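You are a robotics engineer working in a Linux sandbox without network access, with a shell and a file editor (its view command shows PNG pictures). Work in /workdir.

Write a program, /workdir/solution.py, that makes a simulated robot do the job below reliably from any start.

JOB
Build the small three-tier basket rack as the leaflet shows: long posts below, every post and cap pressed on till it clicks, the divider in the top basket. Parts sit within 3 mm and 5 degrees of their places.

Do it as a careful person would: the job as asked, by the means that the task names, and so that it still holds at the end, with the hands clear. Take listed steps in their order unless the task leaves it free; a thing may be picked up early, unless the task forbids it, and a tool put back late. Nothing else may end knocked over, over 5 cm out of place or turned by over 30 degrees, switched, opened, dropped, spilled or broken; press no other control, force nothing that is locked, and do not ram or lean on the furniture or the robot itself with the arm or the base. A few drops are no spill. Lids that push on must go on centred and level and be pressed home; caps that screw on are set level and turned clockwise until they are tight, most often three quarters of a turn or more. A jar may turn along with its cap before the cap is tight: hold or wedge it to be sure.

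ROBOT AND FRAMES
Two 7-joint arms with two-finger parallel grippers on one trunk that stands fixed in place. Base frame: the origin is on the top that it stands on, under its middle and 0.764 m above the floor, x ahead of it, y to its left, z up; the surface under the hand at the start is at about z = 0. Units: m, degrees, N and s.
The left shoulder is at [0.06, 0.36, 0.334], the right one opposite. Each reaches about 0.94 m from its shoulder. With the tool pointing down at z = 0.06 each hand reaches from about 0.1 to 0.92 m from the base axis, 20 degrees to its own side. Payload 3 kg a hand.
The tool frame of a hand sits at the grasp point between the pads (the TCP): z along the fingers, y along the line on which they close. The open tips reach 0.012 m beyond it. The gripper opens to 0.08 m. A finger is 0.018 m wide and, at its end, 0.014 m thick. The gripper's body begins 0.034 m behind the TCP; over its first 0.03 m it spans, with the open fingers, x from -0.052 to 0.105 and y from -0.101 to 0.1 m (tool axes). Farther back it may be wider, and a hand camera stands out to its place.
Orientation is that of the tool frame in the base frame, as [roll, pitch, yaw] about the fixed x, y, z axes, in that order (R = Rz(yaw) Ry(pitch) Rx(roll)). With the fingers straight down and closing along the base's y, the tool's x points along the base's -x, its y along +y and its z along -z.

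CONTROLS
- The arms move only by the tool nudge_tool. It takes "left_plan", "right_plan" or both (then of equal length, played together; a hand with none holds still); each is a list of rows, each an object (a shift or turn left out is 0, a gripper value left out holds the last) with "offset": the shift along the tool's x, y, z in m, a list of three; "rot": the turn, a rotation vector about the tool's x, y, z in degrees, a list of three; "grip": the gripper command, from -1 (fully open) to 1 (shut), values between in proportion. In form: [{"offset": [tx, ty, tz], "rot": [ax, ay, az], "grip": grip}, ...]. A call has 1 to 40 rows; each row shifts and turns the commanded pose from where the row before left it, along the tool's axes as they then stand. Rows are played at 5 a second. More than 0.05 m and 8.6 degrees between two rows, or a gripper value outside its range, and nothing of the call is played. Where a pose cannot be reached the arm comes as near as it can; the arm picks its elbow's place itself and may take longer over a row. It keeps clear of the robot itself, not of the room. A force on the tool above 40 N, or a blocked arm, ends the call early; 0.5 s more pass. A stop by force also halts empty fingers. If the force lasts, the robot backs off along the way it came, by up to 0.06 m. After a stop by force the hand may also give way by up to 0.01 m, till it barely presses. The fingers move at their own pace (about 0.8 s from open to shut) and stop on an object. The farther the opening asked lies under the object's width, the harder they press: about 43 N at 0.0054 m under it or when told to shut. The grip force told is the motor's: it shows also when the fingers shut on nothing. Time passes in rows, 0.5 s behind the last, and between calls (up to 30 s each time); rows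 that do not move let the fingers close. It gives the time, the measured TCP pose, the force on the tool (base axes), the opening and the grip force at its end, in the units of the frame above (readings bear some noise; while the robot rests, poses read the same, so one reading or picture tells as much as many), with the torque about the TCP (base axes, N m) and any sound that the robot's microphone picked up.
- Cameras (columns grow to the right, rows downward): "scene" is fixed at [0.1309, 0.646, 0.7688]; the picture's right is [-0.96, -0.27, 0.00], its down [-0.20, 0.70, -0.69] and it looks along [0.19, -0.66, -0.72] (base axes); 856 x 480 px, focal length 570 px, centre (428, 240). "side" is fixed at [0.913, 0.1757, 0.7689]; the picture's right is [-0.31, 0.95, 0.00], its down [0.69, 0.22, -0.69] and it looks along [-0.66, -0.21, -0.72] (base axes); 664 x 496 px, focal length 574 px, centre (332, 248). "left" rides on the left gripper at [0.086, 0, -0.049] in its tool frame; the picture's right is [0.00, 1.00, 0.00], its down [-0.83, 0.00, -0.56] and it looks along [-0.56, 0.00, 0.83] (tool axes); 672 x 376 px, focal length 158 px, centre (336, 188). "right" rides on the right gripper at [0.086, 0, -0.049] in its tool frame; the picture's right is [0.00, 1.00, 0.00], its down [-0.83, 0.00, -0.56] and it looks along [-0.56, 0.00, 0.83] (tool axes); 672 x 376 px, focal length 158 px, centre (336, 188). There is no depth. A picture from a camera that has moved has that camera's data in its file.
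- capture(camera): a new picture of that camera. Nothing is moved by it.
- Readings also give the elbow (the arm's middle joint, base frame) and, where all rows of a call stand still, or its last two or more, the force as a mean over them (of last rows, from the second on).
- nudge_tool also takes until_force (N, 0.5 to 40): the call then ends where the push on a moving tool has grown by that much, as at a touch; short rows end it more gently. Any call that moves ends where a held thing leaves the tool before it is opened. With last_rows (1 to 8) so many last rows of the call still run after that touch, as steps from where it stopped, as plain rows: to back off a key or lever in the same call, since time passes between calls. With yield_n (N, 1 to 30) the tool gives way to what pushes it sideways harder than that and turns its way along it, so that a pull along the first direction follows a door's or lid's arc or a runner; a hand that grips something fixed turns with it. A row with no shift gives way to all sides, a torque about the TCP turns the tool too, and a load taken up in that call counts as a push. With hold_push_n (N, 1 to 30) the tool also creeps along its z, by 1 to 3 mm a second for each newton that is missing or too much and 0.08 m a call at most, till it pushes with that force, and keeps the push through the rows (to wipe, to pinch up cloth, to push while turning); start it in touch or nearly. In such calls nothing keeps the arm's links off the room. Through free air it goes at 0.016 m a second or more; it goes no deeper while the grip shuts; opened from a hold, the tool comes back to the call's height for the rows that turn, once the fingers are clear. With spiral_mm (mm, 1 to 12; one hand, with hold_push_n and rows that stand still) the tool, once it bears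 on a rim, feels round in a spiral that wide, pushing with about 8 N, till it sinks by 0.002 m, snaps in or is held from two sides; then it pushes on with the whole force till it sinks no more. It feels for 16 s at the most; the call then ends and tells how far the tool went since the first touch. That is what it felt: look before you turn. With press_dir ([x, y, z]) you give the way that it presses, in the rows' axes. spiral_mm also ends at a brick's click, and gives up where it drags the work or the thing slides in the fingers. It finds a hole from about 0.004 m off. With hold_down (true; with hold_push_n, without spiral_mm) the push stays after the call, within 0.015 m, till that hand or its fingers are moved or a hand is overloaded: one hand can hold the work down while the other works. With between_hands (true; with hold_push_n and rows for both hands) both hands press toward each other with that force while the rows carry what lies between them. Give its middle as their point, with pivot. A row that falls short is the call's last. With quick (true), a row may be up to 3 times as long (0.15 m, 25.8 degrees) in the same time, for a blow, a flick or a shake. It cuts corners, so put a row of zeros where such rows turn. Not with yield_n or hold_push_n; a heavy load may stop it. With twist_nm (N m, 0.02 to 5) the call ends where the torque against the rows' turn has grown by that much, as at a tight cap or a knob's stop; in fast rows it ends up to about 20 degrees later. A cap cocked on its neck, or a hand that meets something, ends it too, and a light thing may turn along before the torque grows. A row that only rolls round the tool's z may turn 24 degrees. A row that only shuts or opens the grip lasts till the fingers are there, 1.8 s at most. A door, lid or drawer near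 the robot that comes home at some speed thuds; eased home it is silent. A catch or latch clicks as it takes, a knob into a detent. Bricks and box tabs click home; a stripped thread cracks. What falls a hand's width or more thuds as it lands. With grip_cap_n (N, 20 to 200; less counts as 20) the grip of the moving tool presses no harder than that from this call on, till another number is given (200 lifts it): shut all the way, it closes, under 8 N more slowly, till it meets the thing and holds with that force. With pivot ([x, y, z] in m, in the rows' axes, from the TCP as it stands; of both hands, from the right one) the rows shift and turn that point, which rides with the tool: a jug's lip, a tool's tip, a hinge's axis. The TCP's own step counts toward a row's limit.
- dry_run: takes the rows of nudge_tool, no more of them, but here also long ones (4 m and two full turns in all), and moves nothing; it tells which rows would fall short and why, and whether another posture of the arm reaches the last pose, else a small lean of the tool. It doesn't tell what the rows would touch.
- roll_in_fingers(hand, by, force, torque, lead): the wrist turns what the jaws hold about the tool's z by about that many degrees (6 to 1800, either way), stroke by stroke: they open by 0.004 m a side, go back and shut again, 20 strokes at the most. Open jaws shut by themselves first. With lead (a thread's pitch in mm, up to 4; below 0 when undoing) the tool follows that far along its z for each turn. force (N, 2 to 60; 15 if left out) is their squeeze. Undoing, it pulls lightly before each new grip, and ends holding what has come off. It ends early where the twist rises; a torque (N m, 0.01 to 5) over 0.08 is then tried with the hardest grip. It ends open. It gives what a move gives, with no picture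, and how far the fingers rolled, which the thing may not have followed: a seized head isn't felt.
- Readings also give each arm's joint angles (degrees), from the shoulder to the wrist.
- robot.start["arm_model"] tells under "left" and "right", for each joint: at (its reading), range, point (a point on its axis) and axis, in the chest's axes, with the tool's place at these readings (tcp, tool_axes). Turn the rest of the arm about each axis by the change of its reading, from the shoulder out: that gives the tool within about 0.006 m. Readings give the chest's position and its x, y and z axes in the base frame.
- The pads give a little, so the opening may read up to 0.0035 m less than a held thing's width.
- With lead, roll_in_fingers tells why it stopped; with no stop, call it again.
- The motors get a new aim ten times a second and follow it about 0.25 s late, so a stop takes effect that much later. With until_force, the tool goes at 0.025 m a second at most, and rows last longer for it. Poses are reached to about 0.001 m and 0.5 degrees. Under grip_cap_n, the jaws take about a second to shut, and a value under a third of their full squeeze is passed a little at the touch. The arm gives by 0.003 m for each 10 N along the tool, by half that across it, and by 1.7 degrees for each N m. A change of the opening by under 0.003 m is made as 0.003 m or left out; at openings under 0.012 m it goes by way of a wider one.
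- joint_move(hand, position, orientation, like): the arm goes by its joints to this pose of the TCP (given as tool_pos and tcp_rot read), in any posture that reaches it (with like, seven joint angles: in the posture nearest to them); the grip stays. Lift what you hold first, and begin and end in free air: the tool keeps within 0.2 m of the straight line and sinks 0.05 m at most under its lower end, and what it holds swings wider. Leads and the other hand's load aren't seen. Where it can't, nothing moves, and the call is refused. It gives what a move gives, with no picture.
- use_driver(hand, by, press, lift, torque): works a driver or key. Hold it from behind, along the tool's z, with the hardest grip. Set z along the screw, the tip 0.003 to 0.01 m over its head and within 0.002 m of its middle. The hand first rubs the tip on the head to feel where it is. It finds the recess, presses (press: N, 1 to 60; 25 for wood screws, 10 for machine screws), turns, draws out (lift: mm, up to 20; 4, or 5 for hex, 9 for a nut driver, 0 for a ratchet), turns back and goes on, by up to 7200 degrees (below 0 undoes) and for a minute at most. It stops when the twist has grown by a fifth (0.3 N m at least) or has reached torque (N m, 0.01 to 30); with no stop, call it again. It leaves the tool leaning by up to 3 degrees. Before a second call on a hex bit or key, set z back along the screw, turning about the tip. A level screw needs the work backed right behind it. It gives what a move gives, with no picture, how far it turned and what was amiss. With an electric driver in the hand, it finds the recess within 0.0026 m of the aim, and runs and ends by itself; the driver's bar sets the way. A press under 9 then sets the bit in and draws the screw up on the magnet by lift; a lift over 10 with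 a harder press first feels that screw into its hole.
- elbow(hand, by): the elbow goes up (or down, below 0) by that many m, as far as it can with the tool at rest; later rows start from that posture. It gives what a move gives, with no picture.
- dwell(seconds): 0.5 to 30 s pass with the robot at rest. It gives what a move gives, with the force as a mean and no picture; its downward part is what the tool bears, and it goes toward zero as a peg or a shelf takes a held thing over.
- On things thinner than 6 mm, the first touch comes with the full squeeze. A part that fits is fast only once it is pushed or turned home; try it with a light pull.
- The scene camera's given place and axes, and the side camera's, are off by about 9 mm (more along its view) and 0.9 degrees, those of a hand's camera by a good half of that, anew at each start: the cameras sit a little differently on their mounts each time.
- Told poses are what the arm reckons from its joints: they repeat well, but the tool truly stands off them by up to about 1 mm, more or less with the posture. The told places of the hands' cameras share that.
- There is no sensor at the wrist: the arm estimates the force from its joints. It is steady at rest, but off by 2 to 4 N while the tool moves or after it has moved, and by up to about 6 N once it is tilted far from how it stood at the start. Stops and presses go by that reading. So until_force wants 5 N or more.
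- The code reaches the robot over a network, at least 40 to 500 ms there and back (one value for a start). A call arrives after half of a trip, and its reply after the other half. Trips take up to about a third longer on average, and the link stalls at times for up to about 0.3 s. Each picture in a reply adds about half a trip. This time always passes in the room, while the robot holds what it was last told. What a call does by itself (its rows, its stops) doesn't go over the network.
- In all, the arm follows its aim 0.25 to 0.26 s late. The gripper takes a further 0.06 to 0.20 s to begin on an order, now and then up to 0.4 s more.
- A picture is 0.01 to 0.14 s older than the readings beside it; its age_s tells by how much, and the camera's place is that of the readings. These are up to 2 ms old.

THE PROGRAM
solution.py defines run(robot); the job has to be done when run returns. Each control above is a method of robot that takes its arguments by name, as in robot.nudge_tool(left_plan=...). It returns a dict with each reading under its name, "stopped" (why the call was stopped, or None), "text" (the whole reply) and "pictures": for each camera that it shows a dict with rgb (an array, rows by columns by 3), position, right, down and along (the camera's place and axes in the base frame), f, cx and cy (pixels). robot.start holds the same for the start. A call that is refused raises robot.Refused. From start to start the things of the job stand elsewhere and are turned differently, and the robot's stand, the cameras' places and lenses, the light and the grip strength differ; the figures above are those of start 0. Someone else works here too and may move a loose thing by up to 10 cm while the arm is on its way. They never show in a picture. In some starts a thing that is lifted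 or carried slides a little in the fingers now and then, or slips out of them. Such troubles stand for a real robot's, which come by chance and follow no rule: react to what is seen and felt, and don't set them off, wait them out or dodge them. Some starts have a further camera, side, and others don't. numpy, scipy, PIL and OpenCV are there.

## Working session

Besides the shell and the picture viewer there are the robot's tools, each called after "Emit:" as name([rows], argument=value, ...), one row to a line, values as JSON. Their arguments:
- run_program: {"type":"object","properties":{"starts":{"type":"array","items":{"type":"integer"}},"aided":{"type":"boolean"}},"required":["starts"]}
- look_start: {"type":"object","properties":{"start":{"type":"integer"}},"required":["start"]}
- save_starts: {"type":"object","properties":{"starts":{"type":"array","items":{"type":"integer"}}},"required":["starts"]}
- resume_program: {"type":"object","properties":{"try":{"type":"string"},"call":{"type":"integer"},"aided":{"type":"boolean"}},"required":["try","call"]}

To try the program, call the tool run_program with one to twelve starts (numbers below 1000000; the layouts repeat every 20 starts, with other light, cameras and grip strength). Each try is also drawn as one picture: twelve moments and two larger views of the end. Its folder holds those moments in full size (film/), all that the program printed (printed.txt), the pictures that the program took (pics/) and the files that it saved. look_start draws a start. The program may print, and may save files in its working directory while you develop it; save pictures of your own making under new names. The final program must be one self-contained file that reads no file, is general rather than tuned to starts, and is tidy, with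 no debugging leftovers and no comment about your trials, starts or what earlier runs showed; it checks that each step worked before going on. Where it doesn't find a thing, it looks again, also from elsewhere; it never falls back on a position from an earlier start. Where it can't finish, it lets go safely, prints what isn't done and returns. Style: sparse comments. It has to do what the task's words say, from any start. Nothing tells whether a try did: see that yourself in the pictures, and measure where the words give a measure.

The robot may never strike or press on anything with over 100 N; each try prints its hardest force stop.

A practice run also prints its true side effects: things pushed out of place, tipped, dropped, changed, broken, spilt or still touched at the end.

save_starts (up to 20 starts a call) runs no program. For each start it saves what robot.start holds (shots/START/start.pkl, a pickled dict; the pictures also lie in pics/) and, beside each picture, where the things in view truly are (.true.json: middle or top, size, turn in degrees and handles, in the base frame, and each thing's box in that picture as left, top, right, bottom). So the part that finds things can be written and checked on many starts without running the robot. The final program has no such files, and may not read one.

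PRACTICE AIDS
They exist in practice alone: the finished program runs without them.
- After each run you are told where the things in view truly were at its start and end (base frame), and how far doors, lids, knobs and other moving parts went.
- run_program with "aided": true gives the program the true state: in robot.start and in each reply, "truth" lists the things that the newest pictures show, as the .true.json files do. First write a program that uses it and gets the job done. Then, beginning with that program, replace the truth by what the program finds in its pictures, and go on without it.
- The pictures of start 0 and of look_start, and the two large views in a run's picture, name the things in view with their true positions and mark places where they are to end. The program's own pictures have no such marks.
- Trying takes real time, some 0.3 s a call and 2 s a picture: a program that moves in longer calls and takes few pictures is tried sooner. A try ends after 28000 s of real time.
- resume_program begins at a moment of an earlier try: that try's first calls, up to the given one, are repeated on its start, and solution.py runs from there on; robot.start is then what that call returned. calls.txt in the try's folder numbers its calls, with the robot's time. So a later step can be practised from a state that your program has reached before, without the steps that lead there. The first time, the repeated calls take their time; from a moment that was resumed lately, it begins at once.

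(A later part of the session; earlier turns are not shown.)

```bash
cd /workdir && kill 10072; cat src/e_plan.py
```

```text
OPENING = {'long post': 0.032, 'short post': 0.032, 'cap': 0.027, 'basket': 0.038, 'footed basket': 0.038, 'divider': 0.016}
PITCHES = (-25, -12, 0, 15, 30, 45)
EASY, TIGHT, LYING = 2.3, 3.0, 3.0
OVER_LOOSE = 0.125

Grasp = namedtuple('Grasp', 'T opening drawback')
Move = namedtuple('Move', 'cost grasp arm part spot', defaults=[None])


def places():
    """The leaflet's steps: each kind with its places, as seen from the footed basket."""
    steps, z = [], 0.0
    for post in ('long post', 'short post'):
        steps.append((post, [pose((*c, z)) for c in CORNERS]))
        z += LENGTH[post] - SPIGOT + BOSS
        steps.append(('basket', [pose((0, 0, z))]))
    steps.append(('cap', [pose((*c, z)) for c in CORNERS]))
    return steps + [('divider', [pose((0, 0, z - BASKET_HEIGHT + FLOOR), turn('z', 90))])]


def spins(kind):
    """The turns about its own axis that leave a part as it was."""
    return [pose(rotation=turn('z', yaw)) for yaw in range(0, 360, 10 if kind in ROUND else 180)]


def grasps(part, light=False):
    """Tool poses in the part's axes, each with its drawback. Light ones serve only to put it elsewhere."""
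    if part.fallen:
        return fallen_grasps(part, light)
    kind, pitches = part.kind, (0, -10, 10, -20, 20, -30, 30, -45, 45, -60, 60)
    if part.shape.pink:
        # The pads take a wall under the rim's lip; the middle of the long walls bears the divider's guides.
        walls = [(0, -0.025, 0.061), (0, 0.025, 0.061), (90, 0, 0.0933)]
        found = [(pose(rotation=turn('z', side)) @ pose((x, y, 0), turn('x', -WALL_SLOPE))
                  @ pose(UP * -(0.0163 + abs(pitch) / 6000), pointing(yaw, pitch)), abs(pitch) / 10 + side / 200)
                 for (side, x, y), yaw, pitch in product(walls, (0, 180), (0, 15, -8))]
    elif kind == 'divider':
        found = [(pose((x, 0, 0.052 - abs(x) / 2.5), pointing(0, pitch)), abs(x) * 30 + abs(pitch) / 30)
                 for x in (0, -0.03, 0.03) for pitch in range(-40, 41, 5)]
    elif kind == 'cap':
        ways = product((0.0025, 0.006, 0.009), pitches[:7], (0, -12, 12)) if light else product([0.0025], pitches, [0])
        found = [(pose((0, 0, tips + overreach(pitch)), pointing(0, pitch, roll)),
                  abs(pitch) / 20 + abs(roll) / 8 + (tips - 0.0025) * 100) for tips, pitch, roll in ways]
    else:
        found = [(pose((0, 0, LENGTH[kind] - 0.028), pointing(0, pitch)), abs(pitch) / 20) for pitch in pitches]
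    return [Grasp(T, OPENING[kind], drawback) for T, drawback in found]


def stations(part):
    """Points on the axis of a post's or cap's thick part."""
    heights = (0.010, 0.015) if part.kind == 'cap' else np.linspace(0.01, LENGTH[part.kind] - SPIGOT - 0.003, 4)
    return apply(part.T, np.outer(heights, UP))


def fallen_grasps(part, light):
    """Grasps from above on a post or cap that lies. Those that lean far towards its top let it be stood up."""
    radius, ahead = RADIUS[part.kind], np.degrees(np.arctan2(part.T[1, 2], part.T[0, 2]))
    skews = range(0, 180, 15) if part.kind == 'cap' else (0, -20, 20, -40, 40, -55, 55)
    depths, found = [(0.0015, 0), (radius - 0.0025, 0), (radius - 0.0025, -9), (radius - 0.0025, 9)], []
    for station, (tips, roll), skew, side, pitch in product(stations(part), depths, skews, (0, 180), PITCHES):
        z = max(station[2] - radius, part.span[0]) + tips + overreach(pitch)
        T = inverse(part.T) @ pose((*station[:2], z), pointing(ahead + skew + side, pitch, roll))
        skin, held = apply(inverse(T), part.shape.skin), held_as(part.kind, T)
        tilt, square = lean(rest(part.kind, held)), abs(T[2, 1]) < (0.3 if part.kind == 'cap' else 0.65)
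        sets = square and held[2, 2] < 0.3 and apply(held, TIPS)[:, 2].min() > 0.0012
        if (light or sets or square and tilt < 45) and gap_to_boxes(skin, HAND) > 0.002:
            half = abs(skin[abs(skin[:, 0]) < 0.011, 1]).max()
            drawback = abs(T[2, 1]) + (tips - 0.0015) * 100 + abs(roll) / 30 + tilt / 50
            if tilt > 45 or not square:
                drawback += LYING + 0.6 * held[2, 2] + 5 * held[2, 3] + 0.4 * (held[2, 0] < 0) + (not sets)
            found.append(Grasp(T, np.ceil(half / 0.002 + 2.2) * 0.004, drawback))
    return found


def touches(part):
    """Ways to set the shut fingertips flat on a post or cap."""
    crests = [(*p[:2], part.span[1] + 0.012) for p in stations(part)]
    return [Grasp(inverse(part.T) @ pose(crest, pointing(yaw)), 0.0, 20 * np.linalg.norm((crest - part.middle)[:2]))
            for crest, yaw in product(crests, range(0, 360, 15))]


def overreach(pitch):
    """How far the fingers of a leaning tool reach below its middle."""
    return 0.012 * np.cos(np.radians(pitch)) + 0.009 * abs(np.sin(np.radians(pitch)))


def rest(kind, grasp):
    """How a part so held is turned when it is put down: as nearly upright as the hand allows, or else lying."""
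    if kind not in ROUND:
        return np.eye(4)
    # A cap that is let go a little tilted rights itself, and it can rest on any part of its dome.
    tilts = np.array([0, 10, 20, 30, *range(90, 181, 10)] if kind == 'cap' else [0, 90])
    axis = grasp[:3, 0 if abs(grasp[2, 1]) > 0.75 else 1] * (1, 1, 0)
    turns = Rotation.from_rotvec(np.outer(np.c_[tilts, -tilts], unit(axis)), degrees=True).as_matrix()
    ups = turns[:, 2].T
    tips, hand, own = ((points @ ups).min(0) for points in (apply(grasp, TIPS), apply(grasp, HAND_CORNERS), SHAPES[kind].vertices))
    room = np.minimum.reduce([tips - own - 0.001, hand - own - 0.004, -0.4 - grasp[:3, 2] @ ups])
    return pose(rotation=turns[np.minimum(room, 0).argmax()])


def settled(part, T):
    """The part as it will rest when it is let go at that pose."""
    return Part(part.kind, pose((*T[:2, 3], BOARD_Z)) if part.kind in ROUND and lean(T) < 45 else T)


def centred(kind, hold, grasp):
    """Where the shutting jaws bring a part that lies so in the tool's axes."""
    if kind in ROUND:
        axis = hold[:3, 2]
        touched = hold[:3, 3] - axis * (axis @ (hold[:3, 3] - UP * 0.004))
        swing = Rotation.align_vectors([axis * ((0, 1, 0) if kind == 'cap' and abs(axis[1]) > 0.75 else (1, 0, 1))], [axis])[0]
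    else:
        touched, swing = (hold @ grasp)[:3, 3], Rotation.align_vectors([(0, 1, 0)], [(hold @ grasp)[:3, 1]])[0]
    return pose(touched * (1, 0, 1), swing.as_matrix()) @ pose(-touched) @ hold


def held_as(kind, grasp):
    return inverse(centred(kind, inverse(grasp), grasp))


def gap_to_boxes(points, boxes):
    low, high = np.array(boxes).transpose(1, 0, 2)[:, :, None]
    outside = np.maximum(np.maximum(low - points, points - high), 0)
    return np.sqrt((outside ** 2).sum(2).min(initial=1.0))


def pinch(gap, least, ample):
    """0 with ample room, 1 with the least that will do, inf with less."""
    return np.where(gap < least, np.inf, np.clip((ample - gap) / (ample - least), 0, 1) ** 2)


def column(y):
    """Points round an arm's foot and shoulder, as far out as the other hand has to stay."""
    foot = lathe([(0.09, z) for z in np.arange(0.01, 0.24, 0.02)], sides=40)
    shoulder = np.array(lathe([(0.1, z) for z in np.arange(0.25, 0.46, 0.02)], sides=48)) * (1, 1.4, 1)
    return np.vstack([foot, shoulder]) + (0.06, y, 0)


COLUMNS = np.vstack([column(0.36), column(-0.36)])


class Room:
    """What an arm has to keep clear of: the parts, the board, what stands round it, and poses that have failed."""

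    def __init__(self, board, parts, more=(), shunned=()):
        self.board, self.shunned = board, shunned
        points = np.vstack([apply(p.T, p.shape.skin) for p in parts] + [board.top[:1], *more])
        self.tree, self.points = cKDTree(points), np.vstack([points, COLUMNS[COLUMNS[:, 0] > 0.06]])

    def roofs(self, part):
        """What share of the part meets something if it is lifted straight up."""
        lifted = apply(part.T, part.shape.skin) + np.arange(0.016, 0.2, 0.004)[:, None, None] * UP
        return (self.tree.query(lifted, distance_upper_bound=0.003)[0] < 0.003).any(0).mean()

    def wrist_gap(self, balls):
        gaps = self.tree.query(balls, distance_upper_bound=0.12)[0]
        return np.minimum(gaps, self.board.headroom(balls)[1]).min(1) - 0.054

    def arm_strain(self, arm, poses, spare=0.0, seed=None):
        q, joints, axes, room = arm.solve(poses, seed)
        gap = self.wrist_gap(arm.balls(joints, axes)) - 2 * spare
        # A wrist close over the shoulder, or an upper arm twisted far, has the arm swing wildly.
        wrist = joints[:, 4]
        stance = pinch(np.linalg.norm((wrist - joints[:, 0])[:, :2], axis=1), 0.09, 0.14) + pinch(-abs(q[:, 2]), -75, -40)
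        # The robot keeps the wrist well away from its trunk and its other shoulder.
        stance += pinch(wrist[:, 0] + np.maximum(arm.side * wrist[:, 1] - 0.08, 0), 0.17, 0.21)
        return pinch(room, 4, 30) + 2 * pinch(gap, 0.008, 0.045) + stance + ((q[:, 6] - arm.range[6].mean()) / 250) ** 2

    def hand_strain(self, poses, opening, load=None, spare=0.0):
        pieces = [(finger_boxes(opening), 0.001, 0.012), (HAND, 0.003, 0.02)] + ([([load], 0.0, 0.01)] if load else [])
        cost = np.zeros(len(poses))
        for boxes, least, ample in pieces:
            corners = np.vstack([box(*b) for b in boxes]) @ poses[:, :3, :3].transpose(0, 2, 1) + poses[:, None, :3, 3]
            height, around = self.board.headroom(corners)
            cost += pinch(height.min(1) - spare, least, 2 * least + 1e-4) + pinch(around.min(1) - spare, least, ample)
        for i in np.flatnonzero(np.isfinite(cost)):
            local = apply(inverse(poses[i]), self.points)
            for boxes, least, ample in pieces:
                low, high = np.min(boxes, (0, 1)) - ample - spare, np.max(boxes, (0, 1)) + ample + spare
                near = local[((local > low) & (local < high)).all(1)]
                cost[i] += pinch(gap_to_boxes(near, boxes) - spare, least, ample)
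        return cost

    def strain(self, arm, poses, opening, load=None, spare=0.0):
        """How tight each tool pose is, for room and for reach; inf where it will not do."""
        poses = np.asarray(poses)
        cost = self.hand_strain(poses, opening, load, spare)
        open_ = np.isfinite(cost)
        if open_.any():
            cost[open_] += self.arm_strain(arm, poses[open_], spare)
        return cost

    def easiest(self, arm, poses, opening, extra=0.0, spare=0.0):
        """The easiest of the poses that the tool can come straight down to: (strain, index)."""
        poses = np.asarray(poses)
        extra = np.zeros(len(poses)) + extra
        for T in self.shunned:
            near = np.linalg.norm(poses[:, :3, 3] - T[:3, 3], axis=1) < 0.02
            extra += 1.5 * (near & ((poses[:, :3, :3] * T[:3, :3]).sum((1, 2)) > 2.75))
        cost, checked = self.strain(arm, poses, opening, spare=spare) + extra, set()
        while np.isfinite(cost.min()) and cost.argmin() not in checked:
            i = cost.argmin()
            shaft = [raised(poses[i], h) for h in np.arange(0, max(0.28 - poses[i][2, 3], 0.05), 0.02)]
            cost[i] = self.strain(arm, shaft, opening, spare=spare).max() + extra[i]
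            checked.add(i)
        return cost.min(), cost.argmin()


class World:
    """What is known of the parts, and the moves that this allows."""

    def __init__(self, arms):
        self.arms, self.board = arms, None
        self.rack, self.loose, self.to_do, self.shunned, self.holders = [], [], places(), [], []

    @property
    def parts(self):
        return self.rack + self.loose

    def missing(self):
        return list((Counter(KIT) - Counter(p.kind for p in self.parts)).elements())

    def group(self, part):
        return self.rack if part in self.rack else [part]

    def note_holders(self):
        """The posts and the divider come on little holders, which stay on the board."""
        for part in self.loose:
            if 'post' in part.kind or part.kind == 'divider':
                skin = part.shape.skin
                self.holders.append(apply(part.T, skin[skin[:, 2] < 0.004]) + UP * 0.006)

    def clearance(self):
        """The height above which nothing can be that has been moved or has fallen."""
        return max(p.span[1] for p in self.rack) + 0.1 if self.rack and 'basket' in self.missing() else OVER_LOOSE

    def room(self, without=None, steps=0, more=()):
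        """The room as it is, or as it will be so many steps on."""
        built = [Part(kind, self.rack[0].T @ T) for kind, Ts in self.to_do[:steps] for T in Ts if kind != 'cap']
        kinds = [kind for kind, _ in self.to_do]
        gone = set(kinds[:steps]) - set(kinds[steps:])
        parts = [p for p in self.parts if p is not without and p.kind not in gone]
        return Room(self.board, built + parts, [*more, *self.holders], self.shunned)

    @staticmethod
    def take(room, arm, part, choices):
        """The easiest of these grasps, in any spin."""
        turns, moves = [np.eye(4)] if part.fallen else spins(part.kind), [Move(np.inf, None, arm, part)]
        for opening in sorted({g.opening for g in choices}):
            turned = [g._replace(T=spin @ g.T) for g in choices if g.opening == opening for spin in turns]
            cost, i = room.easiest(arm, [part.T @ g.T for g in turned], opening, [g.drawback for g in turned])
            moves.append(Move(cost, turned[i], arm, part))
        return min(moves, key=lambda m: m.cost)

    def reach(self, room, part, choices):
        """The easiest of these grasps, for either arm."""
        return min((self.take(room, arm, part, choices) for arm in self.arms), key=lambda m: m.cost)

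    def put(self, room, arm, kind, targets, grasp, spare=0.0):
        """The easiest way to bring a part so held to one of the targets: (strain, target's index, spin)."""
        choices = list(product(range(len(targets)), spins(kind)))
        poses = np.array([targets[k] @ spin @ grasp for k, spin in choices])
        # The camera sees most of the rack from outside it.
        outward = unit((poses[:, :3, 3] - self.rack[0].middle) * (1, 1, 0))
        lens = unit(poses[:, :3, :3] @ CAMERA[:3, 3] * (1, 1, 0))
        cost, i = room.easiest(arm, poses, OPENING[kind], 0.2 * (1 - (lens * outward).sum(1)), spare)
        return (cost, *choices[i])

    def mounting_move(self, parts, last_arm=None):
        """The easiest way to bring one of these parts to an open place of the present step."""
        kind, slots = self.to_do[0]
        targets, moves = [self.rack[0].T @ T for T in slots], []
        for part in [p for p in parts if p.kind == kind]:
            room, choices = self.room(part), sorted(grasps(part), key=lambda g: g.drawback)
            for arm, choice in product(self.arms, choices):
                # What stands close to the rack only gets harder to reach, so it goes first.
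                bias = 0.4 * (arm is not last_arm) + 8 * np.linalg.norm((part.middle - self.rack[0].middle)[:2])
                if bias + choice.drawback < min([m.cost for m in moves], default=np.inf):
                    move = self.take(room, arm, part, [choice])
                    if bias + move.cost < min([m.cost for m in moves], default=np.inf):
                        more = self.put(room, arm, kind, targets, held_as(kind, move.grasp.T))[0]
                        moves.append(move._replace(cost=bias + move.cost + more))
        return min((m for m in moves if np.isfinite(m.cost)), key=lambda m: m.cost, default=None)

    def touch(self, arm, part, more=()):
        """The easiest way to set shut fingertips on a post or cap of the rack: (strain, tool pose)."""
        top, leans = apply(part.T, (0, 0, LENGTH[part.kind])), (0, -10, 10, -20, 20)
        poses = np.array([pose(top - 0.012 * R[:, 2], R) for R in
                          (pointing(*angles) for angles in product(range(0, 360, 20), leans, leans))])
        outward = unit((top - self.rack[0].middle) * (1, 1, 0))
        drawback = (np.arccos(np.minimum(-poses[:, 2, 2], 1)) / 0.3) ** 2 + 0.6 * (1 - poses[:, :3, 0] @ outward)
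        cost, i = self.room(part, more=more).easiest(arm, poses, 0.0, drawback)
        return cost, poses[i]

    def touch_both(self, pair):
        """The easiest way to have a hand on each of two parts: (arm, part, tool pose) for each."""
        ways = []
        for (first, second), (one, other) in product((self.arms, self.arms[::-1]), (pair, pair[::-1])):
            if (one.middle[1] - other.middle[1]) * first.side > -0.03:
                cost, A = self.touch(first, one)
                more, B = self.touch(second, other, [first.skin(A)])
                ways.append((cost + more, [(first, one, A), (second, other, B)]))
        cost, way = min(ways, key=lambda w: w[0])
        return way if np.isfinite(cost) else None

    def horizon(self, kind):
        """In how many steps a part that is put down has to be taken again, and whether a light grasp will do then."""
        steps = [k for k, _ in self.to_do].index(kind)
        # There is most free board for the caps, and the rack is still low, just before the short posts go on.
        return (steps - 2, True) if kind == 'cap' and steps > 2 else (steps, False)

    def strays(self):
        """The loose posts and caps that lie, or are in a basket."""
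        return [part for part in self.loose if part.kind in ROUND
                and (part.fallen or any(p.covers(part.middle) for p in self.parts))]

    def rescuing_move(self, part):
        """The most direct way to get a post or cap to stand in the open, or onto the rack."""
        room = self.room(part)
        if not room.roofs(part):
            moves = self.takes(room, part, [g for g in grasps(part) if g.drawback < LYING])
            move = self.with_spot(moves) or self.mounting_move([part])
            if move or moves:
                return move
            moves = self.takes(room, part, grasps(part, light=True))
            if moves:
                return self.with_spot(moves)
        return self.shifting_move(part) or self.rolling_move(room, part)

    def takes(self, room, part, choices):
        """The easiest of these grasps for each arm and each sense of its lean."""
        moves = [self.take(room, arm, part, [g for g in choices if (g.T[2, 0] > 0) == sense])
                 for arm, sense in product(self.arms, (True, False))]
        return sorted((m for m in moves if np.isfinite(m.cost)), key=lambda m: m.cost)

    def with_spot(self, moves):
        """The first of the moves for which there is a place to put the part."""
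        moves = (m._replace(spot=self.free_spot(m.arm, m.part, m.grasp.T)[1]) for m in moves)
        return next((m for m in moves if m.spot is not None), None)

    def slides(self, group):
        """The shifts by which a basket, with all that is on it, can slide along the board."""
        others = Room(self.board, [p for p in self.parts if p not in group], self.holders)
        skin, found = np.vstack([apply(p.T, p.shape.skin) for p in group]), []
        foot = apply(group[0].T, octagon(0.0857, 0.0537, 0.027, 0))

        def gaps(shift):
            return np.array([others.tree.query(skin + shift, distance_upper_bound=0.02)[0].min(),
                             self.board.margin(foot + shift).min(), self.board.headroom(skin + shift)[1].min()])

        least = np.minimum(gaps(0.0) - 0.0005, (0.005, 0.0, 0.015))
        for way in [turn('z', yaw)[:, 0] for yaw in range(0, 360, 20)]:
            for n in range(1, 19):
                if (gaps(way * 0.005 * n) < least).any():
                    break
                found += [way * 0.005 * n] * (n % 3 == 0 and n > 3)
        return found

    def shifting_move(self, part):
        """A move that slides a loose basket or the rack away, to let a hand get at the part."""
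        choices, ways = grasps(part, light=True), []

        def cost(without, moved=()):
            room = Room(self.board, [p for p in self.parts if p not in without and p is not part] + list(moved), self.holders)
            return self.reach(room, part, choices).cost + 10 * np.sqrt(room.roofs(part))

        enough = cost([]) - 1
        for group in [[p] for p in self.loose if p.shape.pink and p is not part] + [self.rack]:
            if cost(group) < enough and not any(p.contains(q.middle) for p in group for q in self.loose if q is not p):
                away = unit(group[0].middle - part.middle)
                for shift in sorted(self.slides(group), key=lambda s: 0.4 * np.linalg.norm(s) - min(s @ away, 0.05))[:10]:
                    after = cost(group, [Part(p.kind, shifted(p.T, shift)) for p in group])
                    if after < enough:
                        ways.append((after + 20 * np.linalg.norm(shift), [p for p in group if p.shape.pink][-1], shift))
        for _, basket, shift in sorted(ways, key=lambda w: w[0]):
            group = self.group(basket)
            moved = [Part(p.kind, shifted(p.T, shift)) for p in group if p is not basket]
            after = Room(self.board, [p for p in self.parts if p not in group] + moved, self.holders)
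            choices = [g._replace(T=spin @ g.T) for g in grasps(basket) for spin in spins(basket.kind)]
            move = self.sliding_move(self.room(basket), after, basket, choices, shift)
            if move:
                return move
        return None

    def rolling_move(self, room, part):
        """A move that rolls a post or cap under the fingertips, towards the middle of what it lies on."""
        way = next((p.middle for p in self.parts if p.contains(part.middle)), self.board.T[:3, 3]) - part.middle
        axis = unit(part.T[:3, 2] * (1, 1, 0)) * (80 < lean(part.T) < 100)
        return self.sliding_move(room, room, part, touches(part), 0.03 * unit((way - axis * (axis @ way)) * (1, 1, 0)))

    def sliding_move(self, room, after, part, choices, shift):
        """The easiest of these holds that has room both before and after the shift."""
        poses, opening, moves = np.array([part.T @ g.T for g in choices]), choices[0].opening, []
        for arm in self.arms:
            extra = after.strain(arm, pose(shift) @ poses, opening) + [g.drawback for g in choices]
            cost, i = room.easiest(arm, poses, opening, extra)
            moves.append(Move(cost, choices[i], arm, part, shifted(part.T, shift)))
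        return min((m for m in moves if np.isfinite(m.cost)), key=lambda m: m.cost, default=None)

    def clearing_move(self):
        """A move that takes a cap away from where the growing rack would shut it in."""
        ways, last = [], len(self.to_do) - 2
        for cap in [p for p in self.loose if p.kind == 'cap' and not p.fallen and last > 0 and p.cleared_at != last]:
            steps, light = self.horizon('cap')
            in_the_end = self.reach(self.room(cap, last), cap, grasps(cap)).cost
            if in_the_end > EASY:
                move = self.reach(self.room(cap), cap, grasps(cap, light=True))
                later = self.reach(self.room(cap, steps), cap, grasps(cap, light)).cost if light else in_the_end
                if np.isfinite(move.cost) and (not light or later > max(move.cost + 0.7, TIGHT)):
                    ways.append((move, later))
        for move, later in sorted(ways, key=lambda w: w[0].cost):
            more, spot = self.free_spot(move.arm, move.part, move.grasp.T)
            move.part.cleared_at = last
            if more + 0.3 < later:
                return move._replace(spot=spot)
        return None

    def free_spot(self, arm, part, grasp):
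        """Where on the board a part can be put now and be taken again when its turn comes: (strain, pose)."""
        held, best = held_as(part.kind, grasp), (np.inf, None)
        turned = rest(part.kind, held)
        steps, light = self.horizon(part.kind) if lean(turned) < 45 else (0, False)
        now, later = self.room(part), self.room(part, steps)
        choices = grasps(settled(part, turned), light or lean(turned) > 95)
        easiest = min(g.drawback for g in choices)
        choices = [g for g in choices if g.drawback < easiest + 1.2]
        cells = GRID[::10, ::10].reshape(-1, 3) + UP * BOARD_Z
        free = (self.board.margin(cells) > 0.018) & (cKDTree(now.points[:, :2]).query(cells[:, :2])[0] > 0.026)
        cells = cells[free & ~np.any([p.covers(cells) for p in self.parts if p is not part], axis=0)]
        away = np.minimum(np.linalg.norm(cells - self.rack[0].middle, axis=1), 0.27)
        inside = np.minimum(self.board.margin(cells), 0.045)
        for rank, cell in enumerate(cells[np.argsort(np.linalg.norm(cells - part.middle, axis=1) - 6 * (away + inside))]):
            spots = self.fitting(now, part, cell, turned[:3, :3])
            cost, i = now.easiest(arm, [T @ held for T in spots], OPENING[part.kind]) if spots else (np.inf, 0)
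            if cost < best[0]:
                again = self.reach(later, settled(part, spots[i]), choices).cost - easiest
                cost = max(cost, again + 2 * (again > EASY and not light))
                best = min(best, (cost, spots[i]), key=lambda b: b[0])
            if best[0] < 1.3 + rank / 80:
                break
        return best

    def fitting(self, room, part, cell, turned):
        """The poses over that spot of the board at which the part, so turned, stays clear of everything."""
        corners = part.shape.vertices @ turned.T
        half, middle = np.ptp(corners, axis=0) / 2, (corners.min(0) + corners.max(0)) / 2
        near = room.points[np.linalg.norm((room.points - cell)[:, :2], axis=1) < np.linalg.norm(half) + 0.02]
        frames = [pose(cell, turn('z', yaw)) for yaw in range(0, 360, 10)]
        return [F @ pose(UP * half[2] - middle, turned) for F in frames
                if self.board.margin(apply(F, box(-half, half))).min() > 0.004
                and gap_to_boxes(apply(inverse(F), near) * (1, 1, 0), [(-half, half)]) > 0.012]

    def attach(self, part, place):
        """Counts a part to the rack."""
        slots = self.to_do[0][1]
        slots.pop(np.argmin([apart(part.kind, place, T) for T in slots]))
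        part.T = self.rack[0].T @ place
        self.loose.remove(part)
        self.rack.append(part)

    def detach(self, part):
        self.to_do[0][1].append(inverse(self.rack[0].T) @ part.T)
        self.rack.remove(part)
```

```bash
cd /workdir && cat src/a_model.py src/d_arm.py
```

```text
"""Builds the three-tier basket rack: posts, baskets, caps and divider, guided by the hand cameras."""
from collections import Counter, namedtuple
from itertools import product

import cv2
import numpy as np
from scipy import ndimage, optimize
from scipy.spatial import ConvexHull, cKDTree
from scipy.spatial.transform import Rotation

# Sizes of the parts (m). A basket's origin is the middle of its rim's top, x along its length;
# the others have theirs in the middle of their foot.
BOARD_Z = 0.009
RIM = (0.100, 0.068)
MOUTH = (0.0914, 0.0595, 0.0324)
CORNERS = [(x, y) for x in (-0.087, 0.087) for y in (-0.055, 0.055)]
BASKET_HEIGHT, FOOTED_HEIGHT, BOSS, FLOOR = 0.046, 0.051, 0.012, 0.0025
WALL_SLOPE = 11.0
PEG, SPIGOT, PEG_RADIUS, CHAMFER = 0.012, 0.024, 0.0048, 0.0015
LENGTH = {'long post': 0.102, 'short post': 0.082, 'cap': 0.022, 'divider': 0.052}
RADIUS = {'long post': 0.008, 'short post': 0.008, 'cap': 0.0095}
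ROUND = tuple(RADIUS)
KIT = {'footed basket': 1, 'basket': 2, 'long post': 4, 'short post': 4, 'cap': 4, 'divider': 1}
UP = np.array([0.0, 0.0, 1.0])


class Trouble(Exception):
    """A step did not work out; the job looks again and goes on from what it finds."""


def turn(axis, degrees):
    return Rotation.from_euler(axis, degrees, degrees=True).as_matrix()


def pose(position=(0, 0, 0), rotation=np.eye(3)):
    T = np.eye(4)
    T[:3, :3], T[:3, 3] = rotation, position
    return T


def inverse(T):
    return np.linalg.inv(T)


def apply(T, points):
    return np.asarray(points) @ T[:3, :3].T + T[:3, 3]


def shifted(T, by):
    return pose(T[:3, 3] + by, T[:3, :3])


def raised(T, by):
    return shifted(T, UP * by)


def difference(A, B):
    """Shift and rotation vector (rad) that take B to A."""
    return np.r_[A[:3, 3] - B[:3, 3], Rotation.from_matrix(A[:3, :3] @ B[:3, :3].T).as_rotvec()]


def displaced(T, step):
    return pose(T[:3, 3] + step[:3], Rotation.from_rotvec(step[3:]).as_matrix() @ T[:3, :3])


def lean(T):
    return np.degrees(np.arccos(np.clip(T[2, 2], -1, 1)))


def heading(T):
    return np.degrees(np.arctan2(T[1, 0], T[0, 0]))


def unit(v):
    return v / (np.linalg.norm(v, axis=-1, keepdims=True) + 1e-12)


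def pointing(yaw, pitch=0.0, roll=0.0):
    """Tool axes: fingers down, then leant about the closing line (pitch) and across it (roll)."""
    return turn('z', yaw) @ turn('y', pitch) @ turn('x', roll) @ np.diag([-1.0, 1.0, -1.0])


def upright(tool, up=UP):
    """A frame at the tool with z along up and y along the closing line."""
    x = unit(np.cross(tool[:3, 1], up))
    return pose(tool[:3, 3], np.array([x, np.cross(up, x), up]).T)


class Solid:
    """A convex piece: its faces, and points along its edges with the two faces that meet there."""

    def __init__(self, vertices, spacing=0.002):
        vertices = np.asarray(vertices, float)
        hull = ConvexHull(vertices)
        self.vertices = vertices[hull.vertices]
        self.faces = hull.equations[np.unique(hull.equations.round(5), axis=0, return_index=True)[1]]
        self.centre = (vertices.min(0) + vertices.max(0)) / 2
        self.radius = np.linalg.norm(vertices - self.centre, axis=1).max()
        rows = []
        for i, (corners, others) in enumerate(zip(hull.simplices, hull.neighbors)):
            for k, j in enumerate(others):
                first, second = hull.equations[i, :3], hull.equations[j, :3]
                if j > i and first @ second < 0.9999:
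                    a, b = vertices[np.delete(corners, k)]
                    rows += [np.r_[p, step, first, second] for p, step in along(a, b, spacing)]
        self.edges = np.array(rows).reshape(-1, 4, 3)

    def entry(self, eye, rays):
        """How far along each ray it is entered (in ray lengths); inf for a miss."""
        out = np.full(len(rays), np.inf)
        near = np.linalg.norm(np.cross(unit(rays), self.centre - eye), axis=1) < self.radius
        if near.any():
            rate = rays[near] @ self.faces[:, :3].T
            t = -(self.faces[:, :3] @ eye + self.faces[:, 3]) / np.where(abs(rate) < 1e-12, 1e-12, rate)
            enter, leave = np.where(rate < 0, t, 0).max(1), np.where(rate >= 0, t, np.inf).min(1)
            out[near] = np.where(enter < leave, enter, np.inf)
        return out


def along(a, b, spacing):
    n = int(np.ceil(np.linalg.norm(b - a) / spacing))
    return [(a + (b - a) * (i + 0.5) / n, (b - a) / n) for i in range(n)]


def lathe(profile, x=0.0, y=0.0, sides=32):
    angles = np.arange(sides) * 2 * np.pi / sides
    return [(x + r * np.cos(a), y + r * np.sin(a), z) for r, z in profile for a in angles]


def octagon(a, b, cut, z):
    half = [(a, b - cut), (a - cut, b), (cut - a, b), (-a, b - cut)]
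    return [(s * x, s * y, z) for s in (1, -1) for x, y in half]


def box(low, high):
    return [(x, y, z) for x in (low[0], high[0]) for y in (low[1], high[1]) for z in (low[2], high[2])]


def pin(z, top, x=0.0, y=0.0):
    return Solid(lathe([(PEG_RADIUS, z), (PEG_RADIUS, top - 0.0015), (PEG_RADIUS - 0.0012, top)], x, y))


class Shape:
    def __init__(self, kind):
        self.pink = 'basket' in kind
        self.creases = np.zeros((0, 3, 3))
        if self.pink:
            rim = [(0.0101, 0.0), (0.0126, -0.002), (0.0126, -0.0072)]
            self.solids = [Solid([p for c in CORNERS for p in lathe(rim, *c)], 0.003),
                           Solid(octagon(0.0945, 0.0622, 0.0338, -0.002)
                                 + octagon(0.0857, 0.0537, 0.027, -0.0454), 0.004)]
            if kind == 'footed basket':
                self.solids += [pin(0, PEG, *c) for c in CORNERS]
            mouth = np.array(octagon(*MOUTH, 0.0))
            self.creases = np.array([(*e, UP) for a, b in zip(mouth, np.roll(mouth, -1, 0))
                                     for e in along(a, b, 0.003)[1:-1]])
            self.height = FOOTED_HEIGHT if kind == 'footed basket' else BASKET_HEIGHT
        elif kind == 'cap':
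            dome = [(RADIUS[kind] * np.cos(a), 0.0140 + 0.008 * np.sin(a)) for a in np.radians([0, 20, 40, 60, 80])]
            self.solids = [Solid(lathe([(RADIUS[kind], 0)] + dome, sides=24))]
        elif kind == 'divider':
            self.solids = [Solid([(s * x, y, z) for x, z in outline for s in (-1, 1) for y in (-0.0015, 0.0015)])
                           for outline in ([(0.049, 0), (0.056, 0.040)], [(0.017, 0.040), (0.013, LENGTH[kind])])]
        else:
            shoulder = LENGTH[kind] - SPIGOT
            self.solids = [Solid(lathe([(RADIUS[kind], 0), (RADIUS[kind], shoulder)])), pin(shoulder, LENGTH[kind])]
        self.vertices = np.vstack([s.vertices for s in self.solids])
        skin = np.vstack([s.edges[:, 0] for s in self.solids] + [self.creases[:, 0], self.vertices])
        self.skin = skin[np.unique((skin / 0.004).round(), axis=0, return_index=True)[1]]


SHAPES = {kind: Shape(kind) for kind in KIT}


class Part:
    def __init__(self, kind, T):
        self.kind, self.shape, self.T = kind, SHAPES[kind], T
        self.clicked, self.presses, self.cleared_at, self.sightings = False, 0, None, []

    @property
    def middle(self):
        return apply(self.T, (self.shape.vertices.min(0) + self.shape.vertices.max(0)) / 2)

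    @property
    def fallen(self):
        return self.kind in ROUND and lean(self.T) > 25

    @property
    def hulls(self):
        return [apply(self.T, solid.vertices) for solid in self.shape.solids]

    @property
    def span(self):
        z = apply(self.T, self.shape.vertices)[:, 2]
        return z.min(), z.max()

    def covers(self, points):
        """Whether the points lie over or under this basket."""
        return self.shape.pink & (abs(apply(inverse(self.T), points)[..., :2]) < RIM).all(-1)

    def contains(self, point):
        return self.shape.pink and self.shape.solids[1].entry(apply(inverse(self.T), point), UP[None])[0] == 0


HAND = [((-0.020, -0.101, -0.060), (0.020, 0.101, -0.034)), ((-0.033, -0.104, -0.130), (0.033, 0.104, -0.058)),
        ((-0.053, -0.018, -0.086), (-0.025, 0.018, -0.043)), ((0.064, -0.022, -0.105), (0.114, 0.022, -0.046)),
        ((0.025, -0.008, -0.102), (0.070, 0.008, -0.068)), ((-0.045, -0.090, -0.160), (0.045, 0.045, -0.100))]
HAND_CORNERS = np.vstack([box(*b) for b in HAND])
TIPS = np.array(box((-0.0095, 0, -0.007), (0.0095, 0, 0.012)))


def finger_boxes(opening):
    h = opening / 2
    one = [((-0.0095, h, -0.007), (0.0095, h + 0.0145, 0.012)), ((-0.010, h + 0.009, -0.015), (0.010, h + 0.021, -0.007)),
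           ((-0.013, h + 0.011, -0.036), (0.013, h + 0.027, -0.015))]
    return one + [((a[0], -b[1], a[2]), (b[0], -a[1], b[2])) for a, b in one]


class Arm:
    def __init__(self, link, name):
        self.link, self.name = link, name
        self.side = 1 if name == 'left' else -1
        self.camera = Camera()
        start = link.reply
        model = start['arm_model'][name]
        chest = pose(start['chest position'], np.array(start['chest axes']).T)
        self.zero, self.range = np.array(model['at']), np.array(model['range'])
        # The robot stops short of a straight elbow.
        self.range[3, 0] = 24
        self.points, self.axes = apply(chest, model['point']), unit(np.array(model['axis']) @ chest[:3, :3].T)
        self.tip = chest @ pose(model['tcp'], np.array(model['tool_axes']).T)
        self.bias = np.zeros(3)
        self.aim = self.T

    def reading(self, key):
        return self.link.reply[f'{self.name}_{key}']

    @property
    def T(self):
        return pose(self.bias + self.reading('tool_pos'), turn('xyz', self.reading('tcp_rot')))

    @property
    def joints(self):
        return np.array(self.reading('joint angles'))

    @property
    def opening(self):
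        return self.reading('gripper_width')

    @property
    def push(self):
        return self.reading('ft_force')[2]

    def forward(self, q):
        """Joint points, joint axes and tool poses for many postures at once."""
        R, p = np.tile(np.eye(3), (len(q), 1, 1)), np.zeros((len(q), 3))
        points, axes = [], []
        for point, axis, angle in zip(self.points, self.axes, np.radians(q - self.zero).T):
            points.append(R @ point + p)
            axes.append(R @ axis)
            R = R @ Rotation.from_rotvec(angle[:, None] * axis).as_matrix()
            p = points[-1] - R @ point
        return np.stack(points, 1), np.stack(axes, 1), R @ self.tip[:3, 3] + p, R @ self.tip[:3, :3]

    def solve(self, poses, seed=None):
        """Elbow-up postures for many tool poses, the joints' points and axes, and the room (degrees) to the stops."""
        poses = np.asarray(poses)
        q = np.tile([0.0, -10.0, 0.0, 135.0, 0.0, 55.0, 0.0], (len(poses), 1))
        outward = poses[:, :3, 3] - 0.2 * poses[:, :3, 2] - self.points[0]
        bearing = np.degrees(np.arctan2(outward[:, 1], outward[:, 0]))
        q[:, 0], q[:, 2] = -self.side * 0.75 * bearing, -self.side * 0.25 * bearing
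        yaw = np.degrees(np.arctan2(-poses[:, 0, 1], poses[:, 1, 1]))
        middle = self.range[6].mean()
        q[:, 6] = (self.side * (yaw - bearing) - middle + 180) % 360 - 180 + middle
        if seed is not None:
            q[:] = seed
        for _ in range(12):
            points, axes, p, R = self.forward(q)
            error = np.c_[poses[:, :3, 3] - p,
                          0.3 * Rotation.from_matrix(poses[:, :3, :3] @ R.transpose(0, 2, 1)).as_rotvec()]
            J = np.concatenate([np.cross(axes, p[:, None] - points), 0.3 * axes], 2)
            step = J @ np.linalg.solve(J.transpose(0, 2, 1) @ J + 1e-4 * np.eye(6), error[..., None])
            q += np.clip(np.degrees(step[..., 0]), -20, 20)
        room = np.minimum(q - self.range[:, 0], self.range[:, 1] - q).min(1)
        return q, points, axes, np.where(np.linalg.norm(error, axis=1) < 0.002, room, -90.0)

    def balls(self, joints, axes):
        """The middles of balls that cover the wrist and the forearm, whose end juts out to the inner side."""
        wrist, back, inward = joints[:, 4], joints[:, 3] - joints[:, 4], -self.side * axes[:, 5]
        heel = joints[:, 6] + axes[:, 6] * ((wrist - joints[:, 6]) * axes[:, 6]).sum(1, keepdims=True)
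        forearm = [(0, 0), (0, 0.04), (0, 0.08), (0.18, 0.065), (0.18, 0.02), (0.36, 0.035), (0.55, 0), (0.75, 0), (1, 0)]
        return np.stack([wrist + back * s + inward * d for s, d in forearm]
                        + [(wrist + heel) / 2, heel, (heel + joints[:, 6]) / 2, joints[:, 6]], 1)

    def skin(self, T):
        """Points on the hand, the wrist and the forearm, with the tool at T."""
        ball = np.array(lathe([(0.06 * np.cos(a), 0.06 * np.sin(a)) for a in np.linspace(-1.3, 1.3, 7)], sides=14))
        hand = np.vstack([Solid(box(*b), 0.01).edges[:, 0] for b in HAND])
        return np.vstack([apply(T, hand)] + [ball + middle for middle in self.balls(*self.solve([T])[1:3])[0]])

    def between(self, A, B):
        """Tool poses from A to B, turning about the vertical the way that the wrist allows."""
        twist = Rotation.from_matrix(B[:3, :3] @ A[:3, :3].T).as_quat()
        yaw = (np.degrees(2 * np.arctan2(twist[2], twist[3])) + 180) % 360 - 180
        if abs(yaw) > 20:
            q = self.solve([A, B])[0]
            wanted = self.side * (q[1] - q[0]) @ np.array([-1, 0, -1, 0, 0, 0, 1])
            yaw += 360 * round((wanted - yaw) / 360)
        rest = Rotation.from_matrix(turn('z', -yaw) @ B[:3, :3] @ A[:3, :3].T).as_rotvec()
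        shift = B[:3, 3] - A[:3, 3]
        n = int(max(np.linalg.norm(shift) / 0.035, (abs(yaw) + np.degrees(np.linalg.norm(rest))) / 8)) + 1
        return [pose(A[:3, 3] + shift * s, turn('z', yaw * s) @ Rotation.from_rotvec(rest * s).as_matrix() @ A[:3, :3])
                for s in np.arange(1, n + 1) / n]

    def rows(self, poses):
        rows = []
        for A, B in zip([self.aim] + poses, poses):
            step = inverse(A) @ B
            rows.append({'offset': step[:3, 3].tolist(),
                         'rot': Rotation.from_matrix(step[:3, :3]).as_rotvec(degrees=True).tolist()})
        return rows

    def play(self, poses, opening=None, **options):
        """Runs through the poses; False where the arm was stopped."""
        start = self.aim
        for i in range(0, len(poses), 40):
            rows = self.rows(poses[i:i + 40])
            if opening is not None:
                rows[0]['grip'] = float(np.clip(1 - opening / 0.04, -1, 1))
            reply = self.link.call('nudge_tool', **{f'{self.name}_plan': rows}, **options)
            self.aim = poses[i:i + 40][-1]
            if 'leant on' in reply['text'] and poses[-1][2, 3] <= start[2, 3]:
                self.aim = self.T
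                raise Trouble(f'the {self.name} arm touched something')
            if reply['stopped']:
                self.aim = self.T
                return False
        return True

    def line(self, goal, step=0.035, **options):
        error = difference(goal, self.aim)
        n = int(max(np.linalg.norm(error[:3]) / step, np.degrees(np.linalg.norm(error[3:])) / 8)) + 1
        return self.play([displaced(self.aim, error * s) for s in np.arange(1, n + 1) / n], **options)

    def move(self, goal, **options):
        """Moves straight through free air, and goes back if it cannot get there."""
        start = self.T
        for _ in range(2):
            if not self.play(self.between(self.aim, goal) + [goal], **options):
                raise Trouble(f'{self.name} arm: {self.link.reply["stopped"]}')
            error = difference(goal, self.T)
            miss = max(np.linalg.norm(error[:3]), 0.15 * np.linalg.norm(error[3:]))
            if miss > 0.003:
                self.aim = self.T
            if miss < 0.003 or miss < 0.015 and self.line(goal):
                return
            self.take_posture(self.solve([self.T])[0][0])
        self.play(self.between(self.aim, start))
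        self.aim = self.T
        raise Trouble(f'the {self.name} arm falls short')

    def cross(self, goal, **options):
        """A long move, in stages; the elbow wanders on the way and is brought back after each."""
        poses = self.between(self.aim, goal)
        changes = abs(np.diff(self.solve([self.aim] + poses)[0][:, :6], axis=0)).max(1)
        effort = np.cumsum(np.clip(changes / 40, 1 / 14, 0.5))
        for end in np.linspace(0, effort[-1], int(effort[-1]) + 2)[1:]:
            self.move(poses[np.searchsorted(effort, end)], **options)
            self.take_posture(self.solve([self.T])[0][0])

    def take_posture(self, joints):
        """Swings the elbow to where the plans expect it, if the robot finds a way there."""
        if abs(joints - self.joints).max() > 8:
            try:
                reply = self.link.call('joint_move', hand=self.name, position=list(self.reading('tool_pos')),
                                       orientation=list(self.reading('tcp_rot')), like=list(map(float, joints)))
            except self.link.robot.Refused:
                return
            self.aim = self.T
            if reply['stopped']:
                raise Trouble(f'{self.name} arm: {reply["stopped"]}')

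    def settle(self, goal, within):
        """Steers to the goal, making up for the joints' friction."""
        free = self.push
        for gain in (1.0, 1.0, 0.8, 0.6, 0.8, 0.6, 0.8):
            error = difference(goal, self.T)
            if np.linalg.norm(error * (1, 1, 0.4, 0.05, 0.05, 0.05)) < within:
                break
            if not self.line(displaced(self.aim, error * gain), step=0.015) or self.push > free + 8:
                raise Trouble(f'the {self.name} hand met something')

    def sink(self, depth, force, step=0.004):
        """Goes straight down till it meets that force; False if it does."""
        return self.line(raised(self.aim, -depth), step=step, until_force=force)

    def descend(self, z):
        """Goes straight down to that height; False if something is in the way, felt twice."""
        return self.sink(self.aim[2, 3] - z, 9) or self.sink(self.aim[2, 3] - z, 6, step=0.002)

    def rise(self, height, step=0.012):
        goal = raised(self.aim, height)
        if not any(self.line(goal, step=step) for _ in range(3)):
            raise Trouble(f'the {self.name} hand is caught')

    def ease(self):
        """Takes the push off without leaving the spot."""
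        self.line(displaced(self.aim, difference(self.T, self.aim) * 0.9), step=0.02)

    def press(self, most, travel):
        """Pushes straight down, harder and harder, till there is a click; False if none comes."""
        start, clicks = self.T, self.link.clicks
        while self.link.clicks == clicks and self.push < most and self.T[2, 3] > start[2, 3] - travel:
            # The arm gives sideways under load, which would tip the rack.
            steady = displaced(self.aim, difference(start, self.T) * (1, 1, 0, 1, 1, 1))
            if not self.line(raised(steady, -0.0014 if self.push < most - 8 else -0.0008)):
                break
        return self.link.clicks > clicks

    def grip(self, opening):
        return self.play([self.aim], opening)

    def look(self):
        """Takes a picture, and from then on reckons the tool's place as the camera does."""
        view = View(self.link.robot.capture(camera=self.name)['pictures'][self.name], self.camera, self.opening)
        change = view.tool[:3, 3] - self.T[:3, 3]
        self.bias, self.aim = self.bias + change, shifted(self.aim, change)
        return view


class Link:
    """The robot, its latest readings, and the clicks it has heard."""

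    def __init__(self, robot):
        self.robot, self.reply, self.clicks = robot, robot.start, 0

    def call(self, control, **arguments):
        self.reply = getattr(self.robot, control)(**arguments)
        self.clicks += any(line.startswith('heard') and ('snap' in line or 'click' in line)
                           for line in self.reply['text'].splitlines())
        return self.reply
```

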